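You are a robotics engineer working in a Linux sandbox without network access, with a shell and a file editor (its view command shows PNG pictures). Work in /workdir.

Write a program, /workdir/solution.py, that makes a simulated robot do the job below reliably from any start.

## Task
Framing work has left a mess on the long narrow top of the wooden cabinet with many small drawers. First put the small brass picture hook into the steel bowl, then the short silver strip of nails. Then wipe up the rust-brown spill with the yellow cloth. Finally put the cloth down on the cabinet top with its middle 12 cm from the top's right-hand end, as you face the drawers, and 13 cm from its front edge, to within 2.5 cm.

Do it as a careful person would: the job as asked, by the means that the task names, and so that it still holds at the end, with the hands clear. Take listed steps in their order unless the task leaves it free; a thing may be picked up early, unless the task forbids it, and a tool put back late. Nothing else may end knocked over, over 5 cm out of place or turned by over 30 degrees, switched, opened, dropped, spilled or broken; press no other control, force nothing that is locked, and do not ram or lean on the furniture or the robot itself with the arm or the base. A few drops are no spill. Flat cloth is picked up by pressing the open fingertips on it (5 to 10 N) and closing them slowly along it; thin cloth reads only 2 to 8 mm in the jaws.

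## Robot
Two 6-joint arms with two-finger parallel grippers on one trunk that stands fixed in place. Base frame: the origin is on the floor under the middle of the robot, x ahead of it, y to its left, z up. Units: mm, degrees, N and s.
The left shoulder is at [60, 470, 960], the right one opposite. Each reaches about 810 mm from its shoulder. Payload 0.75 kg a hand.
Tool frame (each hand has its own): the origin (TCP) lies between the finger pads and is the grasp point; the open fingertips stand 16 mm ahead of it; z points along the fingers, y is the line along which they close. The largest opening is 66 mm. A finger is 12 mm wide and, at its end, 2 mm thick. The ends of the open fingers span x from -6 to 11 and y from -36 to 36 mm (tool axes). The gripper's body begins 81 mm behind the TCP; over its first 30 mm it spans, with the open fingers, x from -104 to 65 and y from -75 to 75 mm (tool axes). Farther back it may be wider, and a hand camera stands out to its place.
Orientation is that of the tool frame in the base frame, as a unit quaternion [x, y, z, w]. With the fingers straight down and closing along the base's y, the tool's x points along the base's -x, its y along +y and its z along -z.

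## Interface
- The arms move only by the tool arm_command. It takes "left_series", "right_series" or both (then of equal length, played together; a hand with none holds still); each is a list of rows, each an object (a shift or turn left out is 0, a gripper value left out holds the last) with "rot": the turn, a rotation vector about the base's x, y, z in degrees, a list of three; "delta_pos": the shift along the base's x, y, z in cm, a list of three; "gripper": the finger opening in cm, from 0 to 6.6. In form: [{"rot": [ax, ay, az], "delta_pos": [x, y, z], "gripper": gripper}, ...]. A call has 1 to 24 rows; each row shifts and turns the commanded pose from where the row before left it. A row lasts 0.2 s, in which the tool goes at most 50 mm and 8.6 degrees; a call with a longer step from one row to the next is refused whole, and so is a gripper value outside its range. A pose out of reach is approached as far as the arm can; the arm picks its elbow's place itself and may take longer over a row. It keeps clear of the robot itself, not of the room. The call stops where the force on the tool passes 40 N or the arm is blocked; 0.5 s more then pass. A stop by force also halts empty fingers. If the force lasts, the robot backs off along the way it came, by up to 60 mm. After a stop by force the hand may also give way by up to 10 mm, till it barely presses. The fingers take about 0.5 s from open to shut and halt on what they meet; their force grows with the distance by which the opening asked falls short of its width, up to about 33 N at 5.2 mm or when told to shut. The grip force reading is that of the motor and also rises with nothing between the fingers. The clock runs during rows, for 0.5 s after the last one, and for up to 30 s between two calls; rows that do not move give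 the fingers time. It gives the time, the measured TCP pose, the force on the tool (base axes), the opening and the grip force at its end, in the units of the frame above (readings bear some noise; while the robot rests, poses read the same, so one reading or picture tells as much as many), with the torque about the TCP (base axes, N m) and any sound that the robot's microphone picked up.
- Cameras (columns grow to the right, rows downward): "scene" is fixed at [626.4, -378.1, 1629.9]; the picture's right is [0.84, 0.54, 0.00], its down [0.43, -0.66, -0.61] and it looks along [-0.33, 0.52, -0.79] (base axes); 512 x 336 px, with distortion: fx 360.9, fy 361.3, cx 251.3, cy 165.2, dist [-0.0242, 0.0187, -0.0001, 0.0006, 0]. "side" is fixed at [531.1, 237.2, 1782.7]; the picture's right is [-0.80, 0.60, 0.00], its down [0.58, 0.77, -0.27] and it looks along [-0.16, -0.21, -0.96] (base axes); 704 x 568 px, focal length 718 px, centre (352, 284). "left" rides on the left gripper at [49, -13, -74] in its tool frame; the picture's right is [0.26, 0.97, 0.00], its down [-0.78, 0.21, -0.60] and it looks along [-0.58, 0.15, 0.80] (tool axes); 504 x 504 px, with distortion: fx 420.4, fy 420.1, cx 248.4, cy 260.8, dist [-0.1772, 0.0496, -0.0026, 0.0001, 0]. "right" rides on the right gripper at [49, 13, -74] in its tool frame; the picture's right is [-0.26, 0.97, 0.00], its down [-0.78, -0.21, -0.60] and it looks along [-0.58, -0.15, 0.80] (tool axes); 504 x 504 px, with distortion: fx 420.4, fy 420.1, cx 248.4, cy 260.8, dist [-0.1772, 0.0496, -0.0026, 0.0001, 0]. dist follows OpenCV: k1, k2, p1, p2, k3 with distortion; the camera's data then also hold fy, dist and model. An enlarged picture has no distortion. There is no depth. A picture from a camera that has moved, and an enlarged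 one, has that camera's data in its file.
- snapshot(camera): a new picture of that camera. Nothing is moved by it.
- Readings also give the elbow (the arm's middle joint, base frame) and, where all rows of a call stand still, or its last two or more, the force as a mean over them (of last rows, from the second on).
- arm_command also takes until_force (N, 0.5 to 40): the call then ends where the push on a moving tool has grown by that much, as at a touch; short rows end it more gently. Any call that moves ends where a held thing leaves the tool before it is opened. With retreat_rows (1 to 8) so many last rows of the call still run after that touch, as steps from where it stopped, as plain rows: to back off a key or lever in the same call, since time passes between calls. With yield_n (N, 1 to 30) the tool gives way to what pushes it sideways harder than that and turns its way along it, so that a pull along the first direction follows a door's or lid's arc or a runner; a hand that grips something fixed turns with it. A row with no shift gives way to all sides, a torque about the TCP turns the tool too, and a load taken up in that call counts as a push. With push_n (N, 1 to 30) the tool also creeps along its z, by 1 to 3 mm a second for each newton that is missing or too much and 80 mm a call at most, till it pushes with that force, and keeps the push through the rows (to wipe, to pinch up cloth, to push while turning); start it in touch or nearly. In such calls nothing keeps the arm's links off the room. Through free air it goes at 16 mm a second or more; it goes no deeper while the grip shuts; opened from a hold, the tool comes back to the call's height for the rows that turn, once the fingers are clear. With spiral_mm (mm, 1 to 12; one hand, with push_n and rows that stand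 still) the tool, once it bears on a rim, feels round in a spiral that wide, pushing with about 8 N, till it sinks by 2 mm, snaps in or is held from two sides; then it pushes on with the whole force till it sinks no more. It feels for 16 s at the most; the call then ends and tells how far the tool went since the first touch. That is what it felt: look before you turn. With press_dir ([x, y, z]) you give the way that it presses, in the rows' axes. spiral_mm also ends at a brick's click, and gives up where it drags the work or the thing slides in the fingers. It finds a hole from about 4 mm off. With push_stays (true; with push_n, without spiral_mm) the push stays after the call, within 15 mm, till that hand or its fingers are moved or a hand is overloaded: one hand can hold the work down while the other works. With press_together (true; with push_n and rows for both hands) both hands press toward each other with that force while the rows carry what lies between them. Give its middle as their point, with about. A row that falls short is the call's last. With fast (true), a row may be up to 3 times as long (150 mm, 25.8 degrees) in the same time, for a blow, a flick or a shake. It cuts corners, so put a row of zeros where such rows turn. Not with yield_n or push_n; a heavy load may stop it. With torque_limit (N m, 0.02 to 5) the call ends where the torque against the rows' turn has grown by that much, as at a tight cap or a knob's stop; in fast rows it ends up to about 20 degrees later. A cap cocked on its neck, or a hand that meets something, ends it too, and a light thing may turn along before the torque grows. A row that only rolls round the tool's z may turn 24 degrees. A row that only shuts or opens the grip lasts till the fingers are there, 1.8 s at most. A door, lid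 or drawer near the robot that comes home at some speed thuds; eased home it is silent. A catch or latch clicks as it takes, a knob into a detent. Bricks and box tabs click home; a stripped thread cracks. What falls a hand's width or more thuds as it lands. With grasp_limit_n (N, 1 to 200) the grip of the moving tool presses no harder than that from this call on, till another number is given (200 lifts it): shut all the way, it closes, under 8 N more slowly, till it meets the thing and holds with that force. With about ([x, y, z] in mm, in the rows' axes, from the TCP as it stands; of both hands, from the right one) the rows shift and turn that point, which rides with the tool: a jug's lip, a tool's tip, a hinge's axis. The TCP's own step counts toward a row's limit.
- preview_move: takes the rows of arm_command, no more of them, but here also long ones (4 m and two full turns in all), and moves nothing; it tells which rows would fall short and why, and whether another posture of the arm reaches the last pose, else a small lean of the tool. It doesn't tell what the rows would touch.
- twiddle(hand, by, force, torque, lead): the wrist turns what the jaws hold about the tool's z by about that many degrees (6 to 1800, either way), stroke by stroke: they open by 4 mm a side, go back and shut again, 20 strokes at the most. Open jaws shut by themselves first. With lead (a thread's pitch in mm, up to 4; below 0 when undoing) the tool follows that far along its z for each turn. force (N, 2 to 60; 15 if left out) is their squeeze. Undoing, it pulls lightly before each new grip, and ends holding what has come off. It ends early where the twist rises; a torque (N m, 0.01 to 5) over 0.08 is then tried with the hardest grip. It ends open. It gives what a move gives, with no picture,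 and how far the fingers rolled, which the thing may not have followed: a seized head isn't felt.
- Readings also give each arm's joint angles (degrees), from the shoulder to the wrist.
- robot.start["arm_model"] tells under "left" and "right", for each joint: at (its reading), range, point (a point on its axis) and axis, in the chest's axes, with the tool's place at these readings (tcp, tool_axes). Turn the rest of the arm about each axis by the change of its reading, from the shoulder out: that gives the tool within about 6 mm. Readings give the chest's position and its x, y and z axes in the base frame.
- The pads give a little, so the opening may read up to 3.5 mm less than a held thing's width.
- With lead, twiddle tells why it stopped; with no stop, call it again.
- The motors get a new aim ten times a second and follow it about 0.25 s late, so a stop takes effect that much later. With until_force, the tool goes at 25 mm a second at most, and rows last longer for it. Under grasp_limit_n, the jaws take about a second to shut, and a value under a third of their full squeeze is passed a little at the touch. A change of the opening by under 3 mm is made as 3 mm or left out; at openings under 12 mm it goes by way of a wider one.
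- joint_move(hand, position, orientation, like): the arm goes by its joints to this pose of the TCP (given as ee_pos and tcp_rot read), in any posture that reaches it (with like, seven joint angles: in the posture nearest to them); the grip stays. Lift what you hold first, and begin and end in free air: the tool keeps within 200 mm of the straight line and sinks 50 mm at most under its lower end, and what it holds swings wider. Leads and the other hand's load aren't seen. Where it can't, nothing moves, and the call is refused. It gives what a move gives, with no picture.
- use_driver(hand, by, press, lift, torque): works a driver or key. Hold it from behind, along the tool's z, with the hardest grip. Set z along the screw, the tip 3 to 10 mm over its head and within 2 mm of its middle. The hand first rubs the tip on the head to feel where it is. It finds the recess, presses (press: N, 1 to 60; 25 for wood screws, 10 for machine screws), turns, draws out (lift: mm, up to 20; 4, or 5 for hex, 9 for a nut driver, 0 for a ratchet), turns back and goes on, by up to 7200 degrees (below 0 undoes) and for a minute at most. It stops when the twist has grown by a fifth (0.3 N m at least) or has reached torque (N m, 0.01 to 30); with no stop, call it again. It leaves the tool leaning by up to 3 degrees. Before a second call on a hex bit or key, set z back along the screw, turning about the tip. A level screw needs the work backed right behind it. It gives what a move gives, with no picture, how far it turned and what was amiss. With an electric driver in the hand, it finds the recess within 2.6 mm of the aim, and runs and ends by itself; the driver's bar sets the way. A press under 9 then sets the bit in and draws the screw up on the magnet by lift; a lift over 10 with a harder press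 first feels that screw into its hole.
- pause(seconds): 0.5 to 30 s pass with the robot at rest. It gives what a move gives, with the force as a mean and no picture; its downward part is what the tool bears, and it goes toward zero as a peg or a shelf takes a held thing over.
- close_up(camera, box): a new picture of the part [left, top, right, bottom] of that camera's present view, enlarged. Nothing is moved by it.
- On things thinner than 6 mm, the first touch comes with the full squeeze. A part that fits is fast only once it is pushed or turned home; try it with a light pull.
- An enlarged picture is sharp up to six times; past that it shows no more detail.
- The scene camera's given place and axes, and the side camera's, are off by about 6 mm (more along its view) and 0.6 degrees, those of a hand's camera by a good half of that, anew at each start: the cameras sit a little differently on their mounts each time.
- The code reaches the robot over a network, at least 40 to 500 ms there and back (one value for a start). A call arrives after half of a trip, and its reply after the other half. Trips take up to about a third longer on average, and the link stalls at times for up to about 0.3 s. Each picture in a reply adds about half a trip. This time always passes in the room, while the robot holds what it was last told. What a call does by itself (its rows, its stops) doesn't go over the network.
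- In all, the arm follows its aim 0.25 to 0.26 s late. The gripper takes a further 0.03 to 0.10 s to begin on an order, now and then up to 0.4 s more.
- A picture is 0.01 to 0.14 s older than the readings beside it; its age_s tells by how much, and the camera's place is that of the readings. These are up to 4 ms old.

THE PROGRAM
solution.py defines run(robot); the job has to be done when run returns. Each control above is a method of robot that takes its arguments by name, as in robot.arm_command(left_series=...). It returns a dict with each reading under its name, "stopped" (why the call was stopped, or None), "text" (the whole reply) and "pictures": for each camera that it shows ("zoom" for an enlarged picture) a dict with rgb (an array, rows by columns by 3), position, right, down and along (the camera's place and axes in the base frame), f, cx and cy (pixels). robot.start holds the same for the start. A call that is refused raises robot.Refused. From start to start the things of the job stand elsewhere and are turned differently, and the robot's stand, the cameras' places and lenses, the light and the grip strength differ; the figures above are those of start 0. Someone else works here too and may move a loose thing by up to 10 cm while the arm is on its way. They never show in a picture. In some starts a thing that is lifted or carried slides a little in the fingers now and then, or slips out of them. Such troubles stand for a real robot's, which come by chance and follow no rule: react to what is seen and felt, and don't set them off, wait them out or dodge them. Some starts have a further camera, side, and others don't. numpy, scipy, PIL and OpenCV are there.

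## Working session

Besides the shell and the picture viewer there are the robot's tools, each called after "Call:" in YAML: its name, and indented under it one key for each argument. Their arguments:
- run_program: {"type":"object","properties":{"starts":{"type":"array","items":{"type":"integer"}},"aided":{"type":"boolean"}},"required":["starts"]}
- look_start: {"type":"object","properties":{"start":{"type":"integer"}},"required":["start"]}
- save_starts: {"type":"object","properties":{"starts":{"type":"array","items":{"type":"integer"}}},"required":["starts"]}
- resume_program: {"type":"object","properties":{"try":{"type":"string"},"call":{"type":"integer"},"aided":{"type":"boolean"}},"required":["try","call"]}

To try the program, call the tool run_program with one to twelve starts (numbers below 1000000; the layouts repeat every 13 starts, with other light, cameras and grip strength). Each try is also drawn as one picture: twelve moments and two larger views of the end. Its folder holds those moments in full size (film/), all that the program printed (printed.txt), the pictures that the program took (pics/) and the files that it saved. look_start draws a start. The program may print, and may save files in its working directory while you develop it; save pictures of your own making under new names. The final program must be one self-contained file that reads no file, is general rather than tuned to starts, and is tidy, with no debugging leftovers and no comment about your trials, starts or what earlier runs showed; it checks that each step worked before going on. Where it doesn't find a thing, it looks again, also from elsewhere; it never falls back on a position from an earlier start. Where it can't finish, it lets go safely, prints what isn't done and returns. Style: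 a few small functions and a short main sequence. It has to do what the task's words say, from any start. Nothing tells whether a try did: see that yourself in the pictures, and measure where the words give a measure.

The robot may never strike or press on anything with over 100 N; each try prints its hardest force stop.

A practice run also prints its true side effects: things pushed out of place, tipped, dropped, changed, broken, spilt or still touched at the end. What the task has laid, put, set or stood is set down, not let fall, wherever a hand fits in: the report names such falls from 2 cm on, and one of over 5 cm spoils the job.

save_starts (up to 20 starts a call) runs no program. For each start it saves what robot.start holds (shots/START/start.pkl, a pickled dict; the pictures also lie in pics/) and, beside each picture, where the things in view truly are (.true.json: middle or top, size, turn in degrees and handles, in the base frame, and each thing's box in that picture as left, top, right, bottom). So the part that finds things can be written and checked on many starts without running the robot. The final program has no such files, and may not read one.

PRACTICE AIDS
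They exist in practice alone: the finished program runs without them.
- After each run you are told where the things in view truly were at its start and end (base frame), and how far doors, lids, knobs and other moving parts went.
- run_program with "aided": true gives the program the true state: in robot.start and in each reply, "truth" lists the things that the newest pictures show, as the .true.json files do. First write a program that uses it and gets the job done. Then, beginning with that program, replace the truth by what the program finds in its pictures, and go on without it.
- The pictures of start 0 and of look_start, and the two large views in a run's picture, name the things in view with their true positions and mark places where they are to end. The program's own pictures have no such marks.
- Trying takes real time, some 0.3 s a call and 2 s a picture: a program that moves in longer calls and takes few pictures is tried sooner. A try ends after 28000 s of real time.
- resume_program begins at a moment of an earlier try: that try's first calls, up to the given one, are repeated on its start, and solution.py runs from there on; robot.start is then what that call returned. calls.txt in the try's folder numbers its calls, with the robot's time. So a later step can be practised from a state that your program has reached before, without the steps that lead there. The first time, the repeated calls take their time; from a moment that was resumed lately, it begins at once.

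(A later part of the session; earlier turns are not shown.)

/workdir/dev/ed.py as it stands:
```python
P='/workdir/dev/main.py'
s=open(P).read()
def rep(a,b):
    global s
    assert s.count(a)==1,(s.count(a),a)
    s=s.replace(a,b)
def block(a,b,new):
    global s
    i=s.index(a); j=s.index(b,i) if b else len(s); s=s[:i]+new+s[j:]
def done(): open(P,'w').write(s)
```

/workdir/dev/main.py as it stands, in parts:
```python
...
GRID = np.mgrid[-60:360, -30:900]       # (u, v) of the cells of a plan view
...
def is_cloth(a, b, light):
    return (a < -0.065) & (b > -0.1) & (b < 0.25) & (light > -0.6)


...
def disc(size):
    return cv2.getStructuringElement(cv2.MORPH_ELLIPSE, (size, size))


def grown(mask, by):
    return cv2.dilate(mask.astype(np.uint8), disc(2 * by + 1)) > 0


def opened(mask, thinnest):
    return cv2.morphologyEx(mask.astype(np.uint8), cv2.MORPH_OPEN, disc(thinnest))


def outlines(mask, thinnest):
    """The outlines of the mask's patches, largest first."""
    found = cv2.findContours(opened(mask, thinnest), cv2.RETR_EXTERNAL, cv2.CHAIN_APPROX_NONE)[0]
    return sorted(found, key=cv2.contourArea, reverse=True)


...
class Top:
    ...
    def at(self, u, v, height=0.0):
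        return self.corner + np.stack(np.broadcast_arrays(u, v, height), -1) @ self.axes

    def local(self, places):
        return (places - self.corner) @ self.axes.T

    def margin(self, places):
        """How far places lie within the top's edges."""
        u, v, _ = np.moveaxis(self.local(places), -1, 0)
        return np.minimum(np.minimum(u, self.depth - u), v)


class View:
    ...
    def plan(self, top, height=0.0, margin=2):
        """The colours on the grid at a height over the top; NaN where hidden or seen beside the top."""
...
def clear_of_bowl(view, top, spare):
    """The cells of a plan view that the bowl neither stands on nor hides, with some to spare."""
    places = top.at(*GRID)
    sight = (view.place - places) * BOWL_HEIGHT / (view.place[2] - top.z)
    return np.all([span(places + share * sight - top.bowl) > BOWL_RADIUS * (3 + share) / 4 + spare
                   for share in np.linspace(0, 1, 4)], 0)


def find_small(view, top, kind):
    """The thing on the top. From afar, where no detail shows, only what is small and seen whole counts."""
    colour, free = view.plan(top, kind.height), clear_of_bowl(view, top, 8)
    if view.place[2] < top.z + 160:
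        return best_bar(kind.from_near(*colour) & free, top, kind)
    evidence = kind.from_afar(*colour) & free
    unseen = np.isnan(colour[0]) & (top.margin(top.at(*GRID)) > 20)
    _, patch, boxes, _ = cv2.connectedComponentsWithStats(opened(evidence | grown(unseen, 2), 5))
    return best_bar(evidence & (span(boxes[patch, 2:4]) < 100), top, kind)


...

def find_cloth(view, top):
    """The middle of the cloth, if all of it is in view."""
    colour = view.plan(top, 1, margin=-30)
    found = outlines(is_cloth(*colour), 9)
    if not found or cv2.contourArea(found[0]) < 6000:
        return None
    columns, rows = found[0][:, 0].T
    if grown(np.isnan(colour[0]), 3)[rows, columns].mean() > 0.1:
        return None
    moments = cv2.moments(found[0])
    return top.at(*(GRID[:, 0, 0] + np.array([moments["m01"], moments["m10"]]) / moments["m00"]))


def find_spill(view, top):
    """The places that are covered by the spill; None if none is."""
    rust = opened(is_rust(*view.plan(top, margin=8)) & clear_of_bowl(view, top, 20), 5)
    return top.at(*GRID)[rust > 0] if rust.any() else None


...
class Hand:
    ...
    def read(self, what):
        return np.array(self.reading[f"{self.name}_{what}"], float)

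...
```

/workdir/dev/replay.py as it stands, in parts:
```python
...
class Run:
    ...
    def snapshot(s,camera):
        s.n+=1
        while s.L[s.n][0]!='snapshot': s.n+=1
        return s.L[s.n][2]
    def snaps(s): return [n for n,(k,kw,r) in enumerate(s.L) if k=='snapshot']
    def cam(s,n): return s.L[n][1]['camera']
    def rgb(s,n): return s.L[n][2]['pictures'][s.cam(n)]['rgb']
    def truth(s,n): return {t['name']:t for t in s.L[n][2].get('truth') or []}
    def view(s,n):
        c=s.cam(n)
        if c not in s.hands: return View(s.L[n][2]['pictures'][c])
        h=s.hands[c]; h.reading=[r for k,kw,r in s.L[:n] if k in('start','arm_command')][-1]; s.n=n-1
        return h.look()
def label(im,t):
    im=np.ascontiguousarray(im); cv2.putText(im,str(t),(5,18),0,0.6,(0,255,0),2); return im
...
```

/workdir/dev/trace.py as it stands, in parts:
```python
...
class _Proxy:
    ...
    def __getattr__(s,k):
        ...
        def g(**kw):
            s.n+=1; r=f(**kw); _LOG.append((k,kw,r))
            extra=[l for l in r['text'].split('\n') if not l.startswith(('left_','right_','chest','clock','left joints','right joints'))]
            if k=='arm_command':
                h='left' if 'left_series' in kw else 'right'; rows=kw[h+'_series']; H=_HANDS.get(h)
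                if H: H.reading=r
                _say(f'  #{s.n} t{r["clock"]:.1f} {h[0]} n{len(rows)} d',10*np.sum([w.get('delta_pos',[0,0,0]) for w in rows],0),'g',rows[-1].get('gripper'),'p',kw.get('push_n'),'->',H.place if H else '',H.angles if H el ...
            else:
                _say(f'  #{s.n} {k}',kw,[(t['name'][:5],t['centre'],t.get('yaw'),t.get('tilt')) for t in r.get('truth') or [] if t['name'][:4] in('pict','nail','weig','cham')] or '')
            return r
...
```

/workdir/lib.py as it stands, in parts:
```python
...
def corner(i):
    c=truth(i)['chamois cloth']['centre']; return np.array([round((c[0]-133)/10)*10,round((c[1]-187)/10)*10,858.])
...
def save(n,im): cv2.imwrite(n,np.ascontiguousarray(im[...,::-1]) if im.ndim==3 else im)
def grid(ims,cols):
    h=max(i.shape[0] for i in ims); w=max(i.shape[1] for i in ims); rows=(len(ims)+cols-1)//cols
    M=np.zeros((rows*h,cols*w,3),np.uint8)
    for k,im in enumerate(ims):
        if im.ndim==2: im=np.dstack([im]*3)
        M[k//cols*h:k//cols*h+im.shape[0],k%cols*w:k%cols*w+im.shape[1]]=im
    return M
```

```bash
cd /workdir && sed -n '/put_in_bowl (left, strip/,$p' runs/010_start3/out.txt | cut -c1-230 | sed 's/\[(.pict.*cham/cham/' | cut -c1-170
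```

```text
put_in_bowl (left, strip) => None [4.8s]
  #101 t155.3 l n9 d [-139.4 -174.4  118.9] g None p None -> [ 320.9  113.5 1098.8] [-15.5   9.3   0.5] F [-10  14 -12] w 65.9  ['stops so far: 1, the hardest at 40 N']
  #102 snapshot {'camera': 'left'} chamo', [543.0, -123.0, 859.0], None, None)]
0.00 find_spill (View) => arr(2014, 3) mean [572.5  70.6 853. ] [0.2s]
search (left, spill, find_spill) => arr(2014, 3) mean [572.5  70.6 853. ] [0.3s]
  #103 snapshot {'camera': 'right'} chamo', [543.0, -123.0, 859.0], None, None)]
0.00 find_cloth (View) => None [0.1s]
  #104 t158.1 r n4 d [ 78.2  45.7 -28.2] g None p None -> [ 394.5 -153.9 1076.2] [24.5  1.4  0.5] F [-16 -12 -11] w 65.9  ['stops so far: 1, the hardest at 40 N']
  #105 snapshot {'camera': 'right'} chamo', [543.0, -123.0, 859.0], None, None)]
0.00 find_cloth (View) => [ 545.9 -123.9  853. ] [0.1s]
  #106 t161.0 r n7 d [ 143.7   24.  -124.3] g None p None -> [ 545.5 -122.   956.4] [46.9 39.7  0.4] F [1 2 6] w 65.9  ['stops so far: 1, the hardest at 40 N']
  #107 t162.6 r n3 d [  0.2  -1.9 -68.5] g None p None -> [ 546.6 -125.3  886.6] [46.4 40.   0.3] F [3 1 5] w 65.9  ['stops so far: 1, the hardest at 40 N']
  #108 t163.6 r n1 d [ -0.8   1.5 -28.6] g None p None -> [ 548.5 -125.   864.9] [47.1 40.9 -0.9] F [2 0 8] w 65.9  ['stops so far: 1, the hardest at 40 N']
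  #109 t165.9 r n8 d [0 0 0] g None p 6 -> [ 549.4 -124.4  864.5] [47.1 41.2 -0.9] F [-3 -2 10] w 65.9  ['stops so far: 1, the hardest at 40 N']
  #110 t181.3 r n14 d [0 0 0] g 0.0 p 6 -> [ 550.4 -123.   864.4] [46.6 41.7 -0.8] F [-4 -3 10] w 2.2  ['stops so far: 1, the hardest at 40 N']
pinch_cloth (right, [46.5 40.   0. ]) => [-4.5 -0.9 -0. ] [0.3s]
plan_strokes (right, arr(2014, 3) mean [572.5  70.6 853. ]) => ([631.7  55.8   0. ], [555.6 128.    0. ], [542.9 114.6   0. ], [619.   42.4   0. ], [606.3  29.    0. ], [
  #111 t186.9 r n24 d [  7.3 195.8   0. ] g None p 5 -> [546.5  83.6 863.9] [46.9 41.9  0.3] F [3 9 9] w 2.2  ['stops so far: 1, the hardest at 40 N']
  #112 t192.5 r n24 d [ 35.9 -57.1   0. ] g None p 5 -> [585.2  21.9 864.6] [47.  41.6 -0.2] F [-15  -9   9] w 2.2  ['stops so far: 1, the hardest at 40 N']
  #113 t196.5 r n16 d [ -55.3 -207.9    0. ] g None p 5 -> [ 537.4 -184.9  863.5] [46.9 42.1 -0.6] F [12  8  9] w 2.2  ['stops so far: 1, the hardest at 40 N']
slide (right, ([631.7  55.8   0. ], [555.6 128.    0. ], [542.9 114.6   0. ], [619.   42.4   0. ], [606.3  29.    0. ], [530.2 101.2   0. ], [517.5  87.7   0. ], [593.6  
  #114 snapshot {'camera': 'left'} chamo', [528.0, -174.0, 868.0], None, None)]
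0.00 find_spill (View) => None [0.2s]
wipe_up (right, left) => None [0.9s]
  #115 t198.2 r n1 d [ 0.9 -7.4  0. ] g None p 5 -> [ 537.6 -191.2  863.5] [46.9 42.1 -0.6] F [9 9 8] w 2.2  ['stops so far: 1, the hardest at 40 N']
slide (right, ([ 538.2 -192.2  853. ])) => True [0.0s]
  #116 t199.1 r n1 d [ 0.7 -1.1  0. ] g None p 5 -> [ 537.6 -192.1  863.5] [47.  42.1 -0.4] F [9 9 9] w 2.2  ['stops so far: 1, the hardest at 40 N']
slide (right, ([ 538.2 -192.2  853. ])) => True [0.0s]
  #117 t203.1 r n8 d [0 0 0] g 6.6 p 4 -> [ 536.7 -197.   863.7] [48.1 41.5 -1.3] F [ 3  3 10] w 65.5  ['stops so far: 1, the hardest at 40 N']
  #118 t204.5 r n3 d [ 0.   0.  89.3] g None p None -> [ 531.6 -202.4  916.5] [45.6 37.9  1. ] F [ 0  1 -8] w 65.9  ['stops so far: 1, the hardest at 40 N']
  #119 t205.7 r n2 d [ 0.   0.  36.4] g None p None -> [ 533.8 -202.1  952.3] [45.5 37.9  1.1] F [ 0  1 -8] w 65.9  ['stops so far: 1, the hardest at 40 N']
  #120 t208.3 r n9 d [-208.7    6.7  159. ] g None p None -> [ 326.5 -196.9 1123.4] [15.9  9.1 -2.5] F [ 0  0 -7] w 65.9  ['stops so far: 1, the hardest at 40 N']
  #121 snapshot {'camera': 'right'} chamo', [531.0, -194.0, 863.0], None, None)]
0.00 find_cloth (View) => [ 529.  -212.2  853. ] [0.1s]
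search (right, cloth, find_cloth) => [ 529.  -212.2  853. ] [0.1s]
  #122 snapshot {'camera': 'right'} chamo', [531.0, -194.0, 863.0], None, None)]
0.00 find_cloth (View) => [ 524.3 -217.1  853. ] [0.1s]
  #123 t211.9 r n9 d [ 192.2  -26.  -172.2] g None p None -> [ 517.2 -219.5  968.4] [47.4 43.   0.7] F [-1  0  5] w 65.9  ['stops so far: 1, the hardest at 40 N']
  #124 t213.3 r n3 d [  6.9   2.9 -80.2] g None p None -> [ 526.2 -218.3  889.3] [46.4 42.5 -0.1] F [1 0 5] w 65.9  ['stops so far: 1, the hardest at 40 N']
  #125 t214.5 r n2 d [ -1.9   1.4 -31.2] g None p None -> [ 526.3 -217.3  863.8] [47.5 42.8 -1.3] F [ 2 -1  9] w 65.9  ['stops so far: 1, the hardest at 40 N']
  #126 t216.9 r n8 d [0 0 0] g None p 6 -> [ 526.9 -217.1  863.5] [47.6 43.1 -1.5] F [-1 -2 11] w 65.9  ['stops so far: 1, the hardest at 40 N']
  #127 t223.9 r n14 d [0 0 0] g 0.0 p 6 -> [ 528.  -215.6  863.2] [46.6 43.5 -1.1] F [ 0  0 11] w 2.5  ['stops so far: 1, the hardest at 40 N']
pinch_cloth (right, [46.9 42.1 -0.6]) => [-3.7 -1.5 -0. ] [0.1s]
  #128 t225.3 r n3 d [14.  24.9  0. ] g None p 5 -> [ 540.8 -195.4  863.2] [46.6 43.1 -1.2] F [-12  -7  10] w 2.5  ['stops so far: 1, the hardest at 40 N']
slide (right, ([ 542.  -190.8  853. ])) => True [0.0s]
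  #129 t226.3 r n1 d [1.2 4.6 0. ] g None p 5 -> [ 542.  -191.9  863.6] [46.6 43.1 -1.2] F [-11  -8  12] w 2.5  ['stops so far: 1, the hardest at 40 N']
slide (right, ([ 542.  -190.8  853. ])) => True [0.0s]
  #130 t234.3 r n8 d [0 0 0] g 6.6 p 4 -> [ 539.3 -184.5  863.8] [48.1 42.9 -1.5] F [-5 -1  8] w 65.5  ['stops so far: 1, the hardest at 40 N']
  #131 t235.7 r n3 d [ 0.   0.  89.2] g None p None -> [ 534.9 -188.1  917.8] [45.8 39.6  0.3] F [ 0  0 -9] w 65.9  ['stops so far: 1, the hardest at 40 N']
  #132 t236.9 r n2 d [ 0.   0.  35.2] g None p None -> [ 536.5 -187.4  953.6] [46.  39.5  0.4] F [ 0  1 -9] w 65.9  ['stops so far: 1, the hardest at 40 N']
  #133 t239.5 r n9 d [-211.    -7.7  157.8] g None p None -> [ 327.7 -197.3 1123.1] [15.8  9.2 -2.3] F [ 1  0 -7] w 65.9  ['stops so far: 1, the hardest at 40 N']
  #134 snapshot {'camera': 'right'} chamo', [541.0, -174.0, 864.0], None, None)]
0.00 find_cloth (View) => [ 545.6 -205.5  853. ] [0.1s]
search (right, cloth, find_cloth) => [ 545.6 -205.5  853. ] [0.1s]
  #135 snapshot {'camera': 'right'} chamo', [541.0, -174.0, 864.0], None, None)]
0.00 find_cloth (View) => [ 545.6 -205.5  853. ] [0.1s]
  #136 t243.3 r n10 d [ 212.3  -14.  -171.9] g None p None -> [ 535.4 -208.4  962.9] [46.8 42.6  1.4] F [-13  -5   0] w 65.9  ['stops so far: 1, the hardest at 40 N']
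  #137 t244.8 r n3 d [  9.8   3.4 -74.8] g None p None -> [ 551.1 -206.3  892.6] [46.4 43.3 -0.3] F [2 0 5] w 65.9  ['stops so far: 1, the hardest at 40 N']
  #138 t246.1 r n2 d [ -5.3   1.1 -34.4] g None p None -> [ 547.4 -206.   864.3] [47.6 42.5 -1.5] F [1 0 9] w 65.9  ['stops so far: 1, the hardest at 40 N']
  #139 t248.5 r n8 d [0 0 0] g None p 6 -> [ 548.5 -205.5  864.1] [47.8 42.7 -2. ] F [ 0 -1 11] w 65.9  ['stops so far: 1, the hardest at 40 N']
  #140 t256.3 r n14 d [0 0 0] g 0.0 p 6 -> [ 548.8 -204.2  863.7] [47.2 43.2 -1.3] F [-1  0 10] w 2.2  ['stops so far: 1, the hardest at 40 N']
pinch_cloth (right, [46.9 42.1 -0.6]) => [-3.2 -1.4 -0. ] [0.1s]
  #141 t257.5 r n2 d [-7.3 13.3  0. ] g None p 5 -> [ 547.3 -198.4  863.7] [46.5 43.3 -1.4] F [ 5 -3  9] w 2.2  ['stops so far: 1, the hardest at 40 N']
slide (right, ([ 541.4 -190.9  853. ])) => True [0.0s]
  #142 t258.4 r n1 d [-5.9  7.5  0. ] g None p 5 -> [ 542.7 -190.3  863.6] [47.  43.3 -1.9] F [14  0  9] w 2.2  ['stops so far: 1, the hardest at 40 N']
slide (right, ([ 541.4 -190.9  853. ])) => True [0.0s]
  #143 t261.7 r n8 d [0 0 0] g 6.6 p 4 -> [ 535.4 -181.2  863.7] [48.6 43.1 -2.1] F [-2  2  6] w 65.9  ['stops so far: 1, the hardest at 40 N']
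  #144 t263.1 r n3 d [ 0.   0.  89.3] g None p None -> [ 527.8 -185.2  916.6] [46.2 39.2  0.4] F [ 0  1 -7] w 65.9  ['stops so far: 1, the hardest at 40 N']
  #145 t264.2 r n2 d [ 0.   0.  36.4] g None p None -> [ 529.9 -185.2  952.9] [46.4 39.4  0.3] F [ 1  0 -9] w 65.9  ['stops so far: 1, the hardest at 40 N']
  #146 t266.8 r n9 d [-204.4  -10.   158.5] g None p None -> [ 328.2 -196.1 1119.9] [16.1  9.  -2.6] F [ 1  1 -7] w 65.9  ['stops so far: 1, the hardest at 40 N']
  #147 snapshot {'camera': 'right'} chamo', [529.0, -159.0, 866.0], None, None)]
0.00 find_cloth (View) => [ 530.9 -190.3  853. ] [0.1s]
search (right, cloth, find_cloth) => [ 530.9 -190.3  853. ] [0.1s]
lay_cloth (right) => None [0.7s]
```

View /workdir/runs/010_start3/film.png

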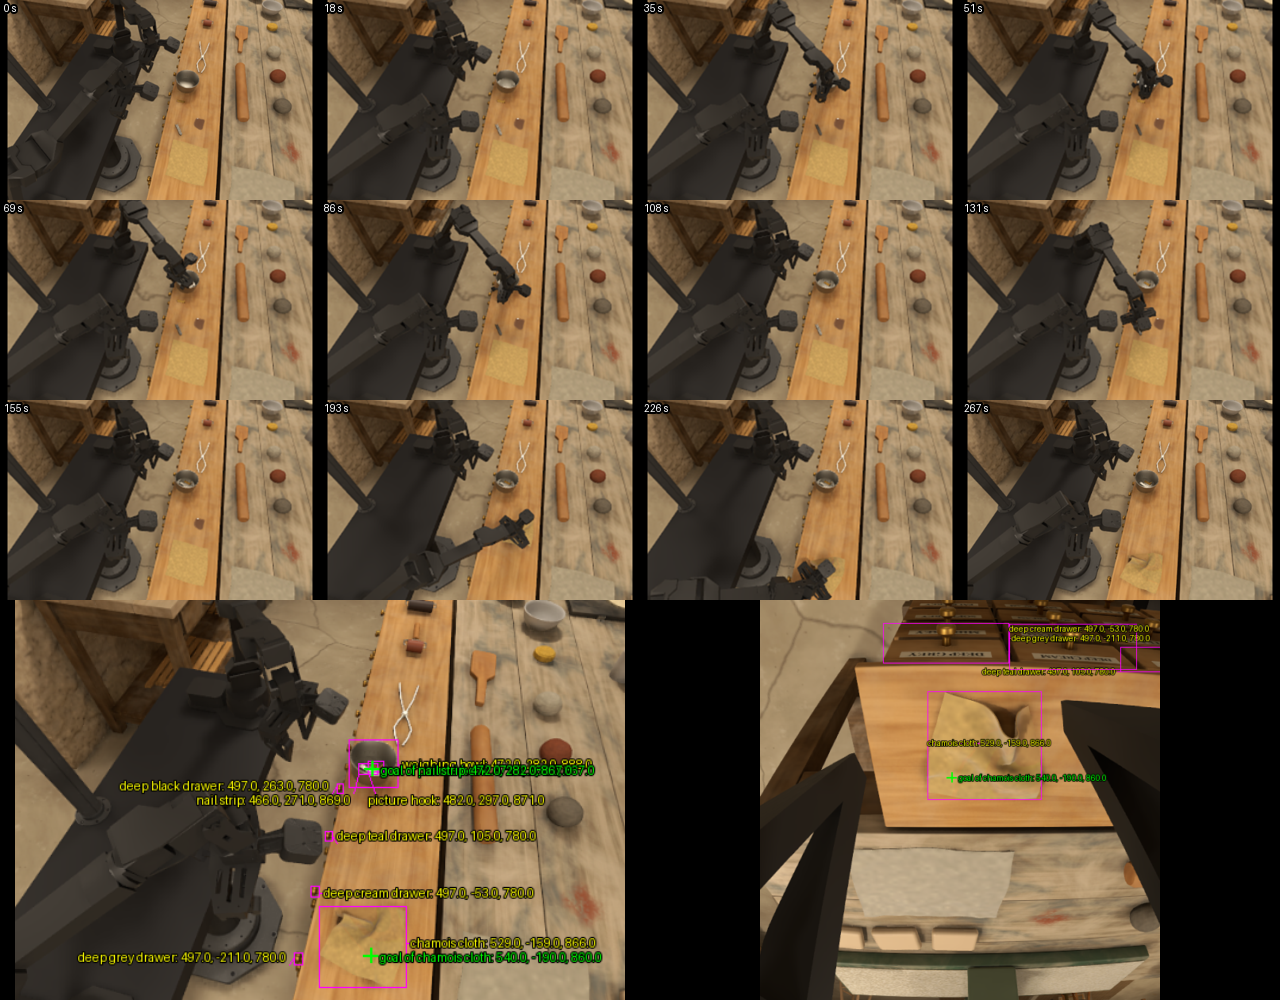

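```bash
cd /workdir && head -3 runs/010_start*/out.txt >/dev/null; grep -A2 '^survey' runs/010_start*/out.txt | cut -c10-120; cat > dev/t6.py <<'E'
exec(open('dev/replay.py').read())
ims=[]
for d in ('010_start3','010_start0','010_start1','010_start6'):
    R=Run(d); ns=[n for n in R.snaps() if n>R.after and R.cam(n)=='right']
    last=None
    for n in ns:
        t=R.truth(n).get('chamois cloth')
        if t['centre']==last: continue
        last=t['centre']
        v=R.view(n); c=v.plan(R.top,1,-30); v2=R.view(n); v2.colour=np.float32(R.rgb(n)); im=np.uint8(np.nan_to_num(np.moveaxis(v2.plan(R.top,1,-30),0,-1))).copy()
        cv2.drawContours(im,outlines(is_cloth(*c),9),-1,(255,0,0),1)
        p=R.top.local(np.array(t['centre']))[:2]+(60,30); cv2.circle(im,(int(p[1]),int(p[0])),3,(0,0,255),-1)
        cv2.rectangle(im,(30,60),(900,60+int(R.top.depth)),(0,255,0),1)
        ims.append(label(im[30:350,:320],f'{d[-1]} {n}'))
save('v/a.png',grid(ims,5))
E
python3 dev/t6.py
```

```text
start0/out.txt:survey ((right, left)) => Top([ 362.2 -308.9  860. ] 0.4 256.9) [1.6s]
start0/out.txt-    right [ 2.5 -1.7  1.9 -0.5 -1.3  1.3] [-1.7  2.6 16. ] [ 34.7  54.7 492.4]
start0/out.txt-    left [-4.2 -0.2  0.9 -0.8 -0.4  1.7] [-1.8  0.3 16. ] [ 29.9  53.7 482.4]

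start1/out.txt:survey ((right, left)) => Top([ 415.8 -305.7  863.7] 0.8 256.0) [1.6s]
start1/out.txt-    right [ 7.2 -0.2  1.3 -2.1  2.   2. ] [-3.5  2.5 16. ] [ 34.5  55.1 493.4]
start1/out.txt-    left [-3.5  0.3 -1.7 -7.6 -1.3  2.5] [ 3.  2. 16.] [ 31.1  51.9 478.4]

start3/out.txt:survey ((right, left)) => Top([ 408.1 -312.   853. ] -0.1 262.5) [2.2s]
start3/out.txt-    right [-0.8 -0.9 -4.4 -3.9 -3.3  2.3] [ 4.3  2.5 16. ] [ 30.4  53.4 501.8]
start3/out.txt-    left [-1.  -0.   4.5  2.  -3.1 -1.9] [-1.7 -4.3 16. ] [ 35.   53.9 479.2]

start6/out.txt:survey ((right, left)) => Top([ 409.2 -359.8  858.3] 0.3 255.7) [1.9s]
start6/out.txt-    right [ 3.3 -0.9  2.4  0.2 -0.6 -3.3] [ 0.8  3.3 16. ] [ 29.9  46.4 514. ]
start6/out.txt-    left [-1.2  2.6  0.5 -4.1  2.5 -1.7] [-0.6 -1.6 16. ] [ 32.2  48.2 488.5]
```

View /workdir/v/a.png

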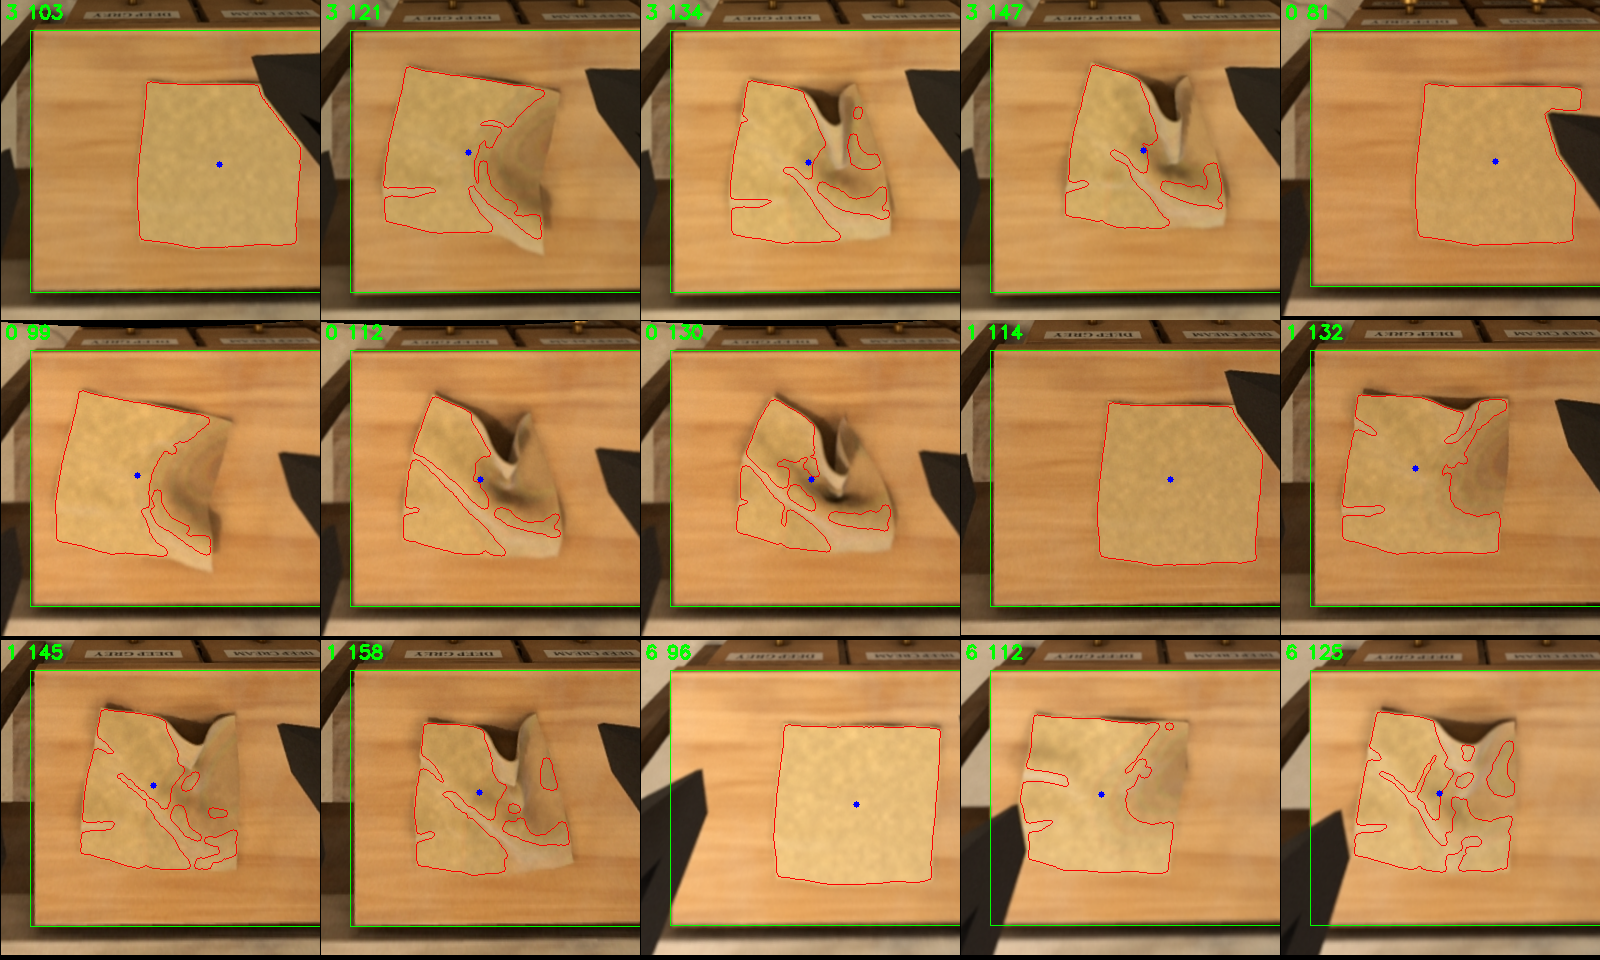

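```bash
cd /workdir && python3 - <<'E'
exec(open('/workdir/dev/ed.py').read())
rep('''(a < -0.065) & (b > -0.1) & (b < 0.25) & (light > -0.6)''','''(a < -0.055) & (b > -0.3) & (b < 0.25) & (light > -0.7)''')
block('def find_cloth','def find_spill','''def find_cloth(view, top):
    """The middle of the cloth, if all of it is in view; its hull takes in stains and folds."""
    colour = view.plan(top, 2, margin=4)
    pieces = opened(is_cloth(*colour) & clear_of_bowl(view, top, 10), 7)
    found = outlines(cv2.morphologyEx(pieces, cv2.MORPH_CLOSE, disc(25)), 7)
    if not found or not 6000 < cv2.contourArea(found[0]) < 40000:
        return None
    columns, rows = found[0][:, 0].T
    if grown(unseen(colour, top), 3)[rows, columns].mean() > 0.1:
        return None
    moments = cv2.moments(cv2.convexHull(found[0]))
    return top.at(*(GRID[:, 0, 0] + np.array([moments["m01"], moments["m10"]]) / moments["m00"]))


''')
rep('''    unseen = np.isnan(colour[0]) & (top.margin(top.at(*GRID)) > 20)
''','')
rep('grown(unseen, 2)','grown(unseen(colour, top), 2)')
rep('''def find_small(''','''def unseen(colour, top):
    """The cells of a plan view that lie well on the top, but behind a finger or outside the picture."""
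    return np.isnan(colour[0]) & (top.margin(top.at(*GRID)) > 20)


def find_small(''')
done()
t=open('dev/t6.py').read()
t=t.replace("cv2.drawContours(im,outlines(is_cloth(*c),9),-1,(255,0,0),1)","""R.top.bowl=np.array([500,280,858]); c=v.plan(R.top,2,4); pieces=opened(is_cloth(*c)&clear_of_bowl(v,R.top,10),7); cv2.drawContours(im,outlines(pieces,1),-1,(255,0,0),1); f=outlines(cv2.morphologyEx(pieces, cv2.MORPH_CLOSE, disc(25)), 7); cv2.drawContours(im,[cv2.convexHull(f[0])],-1,(255,255,255),1); m=find_cloth(v,R.top)
        print(d,n,None if m is None else (R.top.local(m)-(t['centre']-corner(R.i%13)))[:2])""")
open('dev/t6.py','w').write(t)
E
python3 dev/t6.py
```

```text
010_start3 103 None
010_start3 121 [6.9 3.9]
010_start3 134 [ 7.2 -0.9]
010_start3 147 [11.2 -3.7]
010_start0 81 None
010_start0 99 [3.5 1.6]
010_start0 112 [10.5 -9.6]
010_start0 130 [ 8.3 -5.7]
010_start1 114 [1.8 0.8]
010_start1 132 [0.9 2.9]
010_start1 145 [0.6 2.5]
010_start1 158 [ 7.6 -0. ]
010_start6 96 [-0.1 -0.7]
010_start6 112 None
010_start6 125 [ 2.7 -3.8]
```

View /workdir/v/a.png

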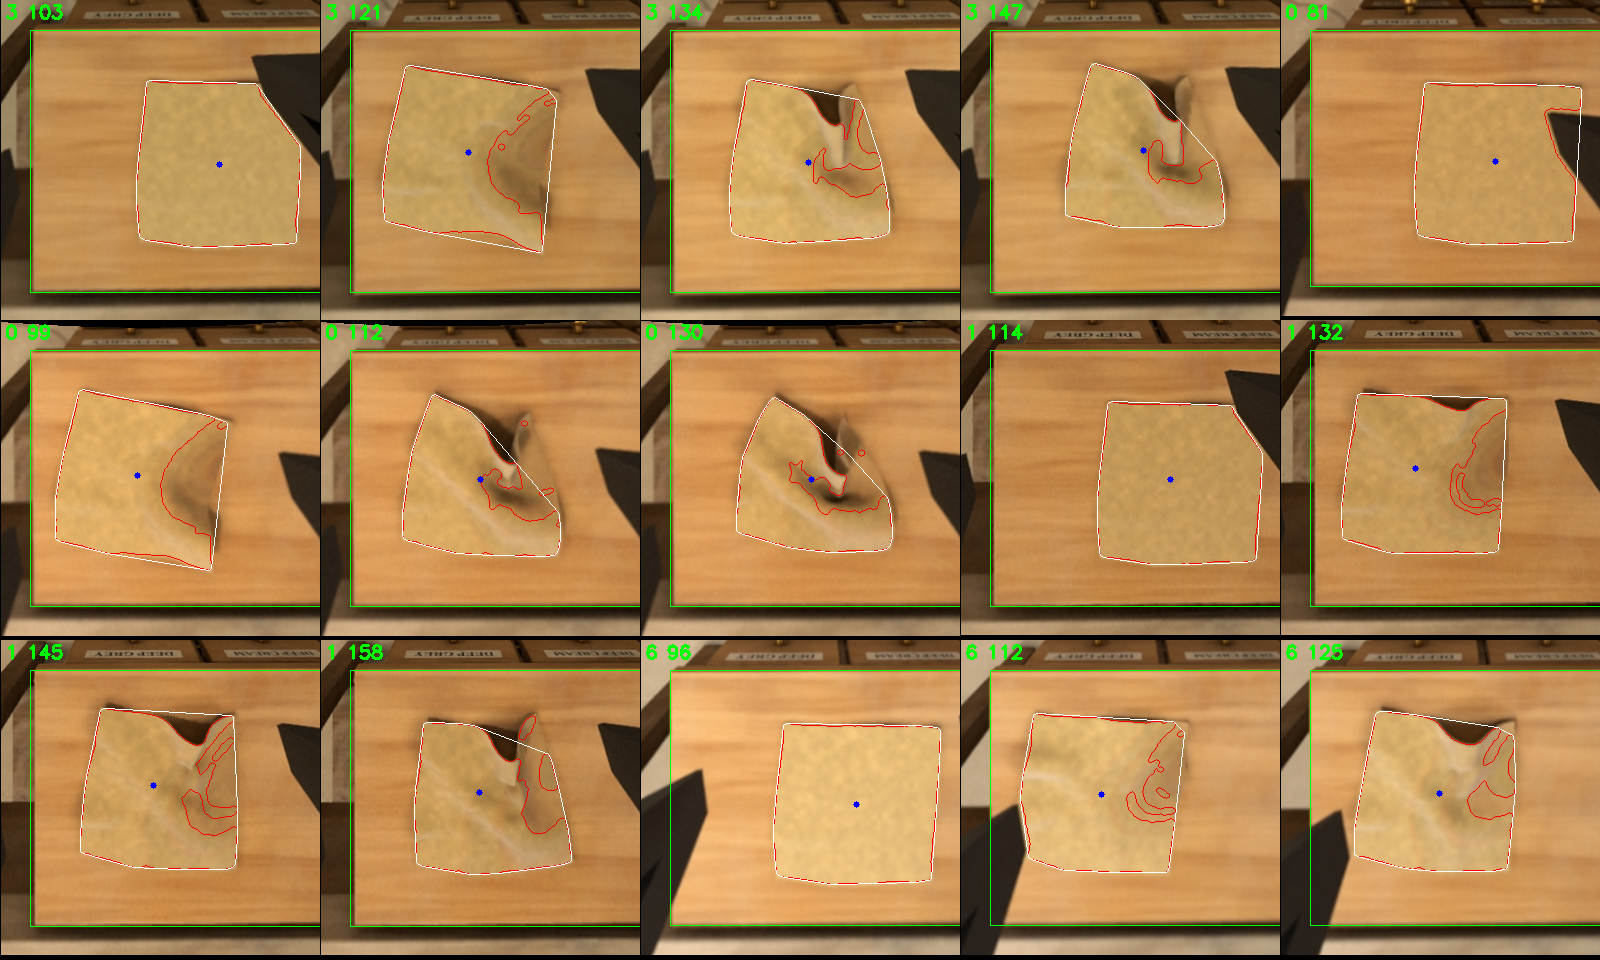

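```bash
cd /workdir && sed -i "s/'chest','clock'/'chest','stops so','clock'/" dev/trace.py; sed -n '/search (left, bowl/,/put_in_bowl (left, pict/p' runs/010_start3/out.txt | sed "s/\['stops so.*//; s/, ('weigh.*//; s/, ('nail.*//" | cut -c1-175 | head -70; for i in 0 1 3 6; do grep -A4 'wipe_up' runs/010_start$i/out.txt >/dev/null; sed -n '/^wipe_up/,$p' runs/010_start$i/out.txt | grep -m1 snapshot | sed 's/.*chamo//'; done
```

```text
search (left, bowl, find_bowl) => [480.  287.9 853. ] [0.4s]
  #24 snapshot {'camera': 'left'} [('pictu', [465.0, 173.0, 865.0], 0.0, 0)
0.87 find_small (View, pictu) => ([470.8 177.9 853. ], -0.09) [1.1s]
plan_grip (left, pictu, ([470.8 177.9 853. ], -0.09)) => ([-0.4  0.   0. ], 30.00) [0.0s]
  #25 t33.5 l n8 d [ 146.2   62.3 -144.4] g None p None -> [455.8 177.8 953.1] [-0.2  0.1  0.4] F [-17  12  -4] w 65.9  
  #26 t34.9 l n3 d [  3.1   0.2 -65.1] g None p None -> [462.8 176.2 893.8] [-0.3  0.6 -0.3] F [ 4 -3  6] w 65.9  
  #27 t36.4 l n3 d [0 0 0] g 3.0000525630077837 p None -> [463.  176.5 891.1] [-0.3  0.6 -0.6] F [ 6 -5  5] w 29.9  
  #28 snapshot {'camera': 'left'} [('pictu', [465.0, 173.0, 865.0], 0.0, 0)
0.84 find_small (View, pictu) => ([470.8 173.9 853. ], -0.09) [1.3s]
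  #29 t39.2 l n1 d [  8.   -2.8 -20.5] g None p None -> [465.7 176.4 867.2] [-0.6 -0.8  0.5] F [-17  10   0] w 29.9  
  #30 t40.2 l n1 d [  4.9  -2.5 -14.3] g None p None -> [469.3 173.1 864. ] [-0.3 -0.3 -0.3] F [-18  11  14] w 31.0  
  #31 t42.6 l n8 d [0 0 0] g None p 5 -> [470.2 172.4 864.1] [ 0.  -0.2 -0.4] F [-20  13  12] w 30.6  
  #32 snapshot {'camera': 'left'} [('pictu', [465.0, 173.0, 865.0], 0.0, 0)
0.51 find_small (View, pictu) => ([486.8 175.8 853. ], 4.91) [1.0s]
plan_grip (left, pictu, ([486.8 175.8 853. ], 4.91)) => ([5.4 0.  0. ], 30.00) [0.0s]
  #33 t45.5 l n3 d [ 0.   0.  88.9] g None p None -> [473.  172.8 922.6] [-0.4 -1.6  1. ] F [-2  1 -9] w 29.9  
  #34 t46.7 l n2 d [ 0.   0.  30.4] g None p None -> [474.8 171.8 951.9] [-0.4 -1.8  1. ] F [-3  1 -9] w 29.9  
  #35 t47.7 l n1 d [-0.8  3.   1. ] g None p None -> [477.  173.3 959.1] [ 5.3  0.6 -0.2] F [ 23 -14   5] w 29.9  
  #36 t49.1 l n3 d [ -2.    1.4 -71.1] g None p None -> [474.2 175.3 906.8] [ 5.8  1.7 -1.1] F [ 7 -4  6] w 29.9  
  #37 t50.6 l n3 d [0 0 0] g 3.400134146947407 p None -> [474.2 175.6 905.8] [ 5.8  1.7 -1.1] F [ 6 -5  5] w 33.8  
  #38 snapshot {'camera': 'left'} [('pictu', [465.0, 173.0, 865.0], 0.0, 0)
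0.90 find_small (View, pictu) => ([471.8 173.9 853. ], -0.09) [1.0s]
  #39 t53.3 l n2 d [ -1.9  -2.  -35.2] g None p None -> [473.6 174.9 873.6] [ 5.5  0.5 -0.2] F [ 5 -2  6] w 33.8  
  #40 t54.3 l n1 d [ -1.7  -1.1 -20.6] g None p None -> [473.5 174.6 864.1] [ 5.3  0.5 -0.3] F [10 -4 20] w 34.6  
  #41 t56.7 l n8 d [0 0 0] g None p 5 -> [473.4 174.7 864.2] [ 5.2  0.4 -0.3] F [ 0  1 15] w 34.2  
  #42 snapshot {'camera': 'left'} [('pictu', [465.0, 173.0, 865.0], 0.0, 0)
0.45 find_small (View, pictu) => ([453.9 225.9 853. ], 109.91) [0.9s]
plan_grip (left, pictu, ([453.9 225.9 853. ], 109.91)) => ([58.2 15.   0. ], 43.36) [0.0s]
  #43 t59.5 l n3 d [ 0.   0.  88.8] g None p None -> [468.7 176.1 920. ] [ 5.2 -2.4  1.8] F [-3  3 -9] w 33.8  
  #44 t60.7 l n2 d [ 0.  0. 33.] g None p None -> [470.5 174.7 951.6] [ 5.2 -2.5  1.9] F [-3  2 -9] w 33.8  
  #45 t63.1 l n8 d [-28.2  34.7   0.2] g None p None -> [449.7 212.9 964.1] [57.6 17.5 -0.4] F [ 15 -12   2] w 33.8  
  #46 t64.5 l n3 d [ -1.6   3.2 -75.8] g None p None -> [444.8 217.  904.9] [58.3 15.2 -1.6] F [ 2 -4  6] w 33.8  
  #47 t65.9 l n3 d [0 0 0] g 5.136190716721014 p None -> [444.1 218.2 900.3] [58.5 15.2 -1.1] F [2 0 3] w 51.8  
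  #48 snapshot {'camera': 'left'} [('pictu', [465.0, 173.0, 865.0], 0.0, 0)
0.83 find_small (View, pictu) => ([472.8 182.9 853. ], -0.09) [1.0s]
plan_grip (left, pictu, ([472.8 182.9 853. ], -0.09)) => ([-4.8  0.   0. ], 30.11) [0.0s]
  #49 t68.5 l n2 d [ 0.   0.  52.7] g None p None -> [443.  219.7 933.9] [58.2 15.6  1.1] F [-1  2 -8] w 51.8  
  #50 t69.5 l n1 d [ 0.   0.  19.1] g None p None -> [443.5 219.3 952.7] [58.2 15.6  1.1] F [-1  1 -9] w 51.8  
  #51 t72.3 l n10 d [ 22.6 -28.    1.3] g None p None -> [460.7 182.7 969.3] [-3.8 -1.  -2. ] F [-19  12  -6] w 51.8  
  #52 t73.7 l n3 d [ -0.    0.7 -81.2] g None p None -> [462.8 183.7 894.6] [-4.9 -0.  -0.4] F [ 5 -3  6] w 51.8  
  #53 t75.0 l n3 d [0 0 0] g 4.2111754240790065 p None -> [462.4 183.1 891.6] [-5.3 -0.  -0.6] F [ 6 -3  5] w 41.8  
  #54 snapshot {'camera': 'left'} [('pictu', [465.0, 173.0, 865.0], 0.0, 0)
0.85 find_small (View, pictu) => ([470.8 172.9 853. ], 4.91) [1.0s]
  #55 t77.5 l n1 d [  8.4 -10.4 -21.1] g None p None -> [466.6 177.3 867.7] [-4.8 -0.8  0.4] F [-16  11   0] w 41.8  
  #56 t78.5 l n1 d [  4.   -4.3 -14.8] g None p None -> [469.9 173.2 864. ] [-5.4 -0.   0.1] F [-16  13  16] w 40.3  
  #57 t80.9 l n8 d [0 0 0] g None p 5 -> [471.4 171.4 864. ] [-4.7  0.2 -0. ] F [-21  15  12] w 42.5  
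  #58 snapshot {'camera': 'left'} [('pictu', [465.0, 173.0, 865.0], 0.0, 0)
0.57 find_small (View, pictu) => ([469.8 173.9 853. ], 44.91) [1.1s]
  #59 t85.1 l n6 d [0 0 0] g 0.0 p None -> [474.2 169.1 864. ] [-4.8  1.  -0.3] F [-4  2 12] w 13.0  
  #60 t86.1 l n1 d [ 0.   0.  23.9] g None p None -> [471.9 170.4 871.1] [-4.9 -0.1  0.2] F [-14   9  -4] w 13.0  
  #61 t87.1 l n1 d [ 0.   0.  16.9] g None p None -> [470.9 170.8 879.8] [-4.9 -1.1  0.8] F [-8  4 -7] w 13.0  
pick_up (left, pictu, ([470.8 177.9 853. ], -0.09)) => True [7.9s]
plan_bowl_angles (left) => [-23.4   0.    0. ] [0.0s]
  #62 t88.5 l n3 d [ 0.   0.  73.2] g None p None -> [473.6 169.1 946.3] [-4.8 -1.6  1.1] F [-3  2 -9] w 13.0  
  #63 t90.3 l n5 d [-15.5 129.2  16.6] g None p None -> [459.3 295.1 975.9] [-23.    0.5  -1.7] F [18 -6  3] w 13.0  
  #64 snapshot {'camera': 'left'} [('pictu', [455.0, 301.0, 977.0], -24.0, 1)
0.58 find_bowl (View) => [480.  274.9 853. ] [0.2s]
look_into_bowl (left) => View [0.3s]
plan_bowl_angles (left) => [-24.9   0.5   0. ] [0.0s]
  #65 t92.2 l n2 d [ 25.9  -9.9 -22.8] g None p None -> [479.3 289.3 961.8] [-24.8   1.7  -0. ] F [-15   7  -4] w 13.0  
  #66 t93.3 l n2 d [  6.3  -3.8 -38.8] g None p None -> [490.4 284.3 928.1] [-25.3   1.5   0.1] F [4 0 6] w 13.0  
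  #67 t95.1 l n5 d [ -4.9   1.2 -61.1] g None p None -> [485.4 285.5 869.5] [-25.    0.4   0.2] F [ 8 -3 12] w 13.0  
  #68 t97.5 l n8 d [0 0 0] g None p 4 -> [485.5 285.4 869.5] [-25.    0.6   0.2] F [6 0 9] w 13.0  
  #69 t99.3 l n3 d [0 0 0] g 2.3 p None -> [485.4 285.2 869.6] [-25.    0.5   0.4] F [1 0 8] w 22.0  
set_in_bowl (left, pictu) => True [0.3s]
plan_bowl_angles (left) => [-24.9   0.5   0. ] [0.0s]
  #70 t100.7 l n3 d [ 0.   0.  83.4] g None p None -> [480.8 286.2 928.8] [-25.1  -2.2   0. ] F [-2  0 -8] w 22.7  
  #71 t101.7 l n1 d [ 0.   0.  24.1] g None p None -> [481.9 285.8 953.5] [-25.3  -2.2   0. ] F [-2  1 -9] w 22.7  
  #72 t102.7 l n1 d [-25.3  -0.1   9.4] g None p None -> [462.3 283.7 970.8] [-24.8   1.1   0.1] F [17 -7  3] w 22.7  
  #73 snapshot {'camera': 'left'} [('pictu', [480.0, 289.0, 871.0], -27.0, 0)
', [487.0, -201.0, 863.0], None, None)]
', [533.0, -198.0, 861.0], None, None)]
', [531.0, -194.0, 863.0], None, None)]
', [533.0, -248.0, 861.0], None, None)]
```

```bash
cd /workdir && cat > dev/t8.py <<'E'
exec(open('dev/replay.py').read())
import sys,re
ims=[]
for d in sys.argv[1:]:
    R=Run(d); txt=open(f'runs/{d}/out.txt').read()
    ns=[int(n) for n in re.findall(r'#(\d+) snapshot.*\n\S+ find_spill',txt)]
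    R.top.bowl=np.array(re.findall(r'find_bowl \(View\) => \[(.*?)\]',txt)[-1].split(),float)
    for n in ns:
        v=R.view(n); v2=R.view(n); v2.colour=np.float32(R.rgb(n)); im=np.uint8(np.nan_to_num(np.moveaxis(v2.plan(R.top,0,-30),0,-1))).copy()
        m=find_spill(v,R.top)
        if m is not None:
            q=(R.top.local(m)[:,:2].round()+(60,30)).astype(int); M=np.zeros(im.shape[:2],np.uint8); M[q[:,0],q[:,1]]=1
            cv2.drawContours(im,outlines(grown(M,3),1),-1,(255,0,0),1)
        ims.append(label(im[60:330,280:600],f'{d[9:]} {n}'))
save('v/a.png',grid(ims,min(len(ims),4 if len(ims)<9 else 5)))
E
python3 dev/t8.py 010_start0 010_start1 010_start3 010_start6
```

```text
(no output)
```

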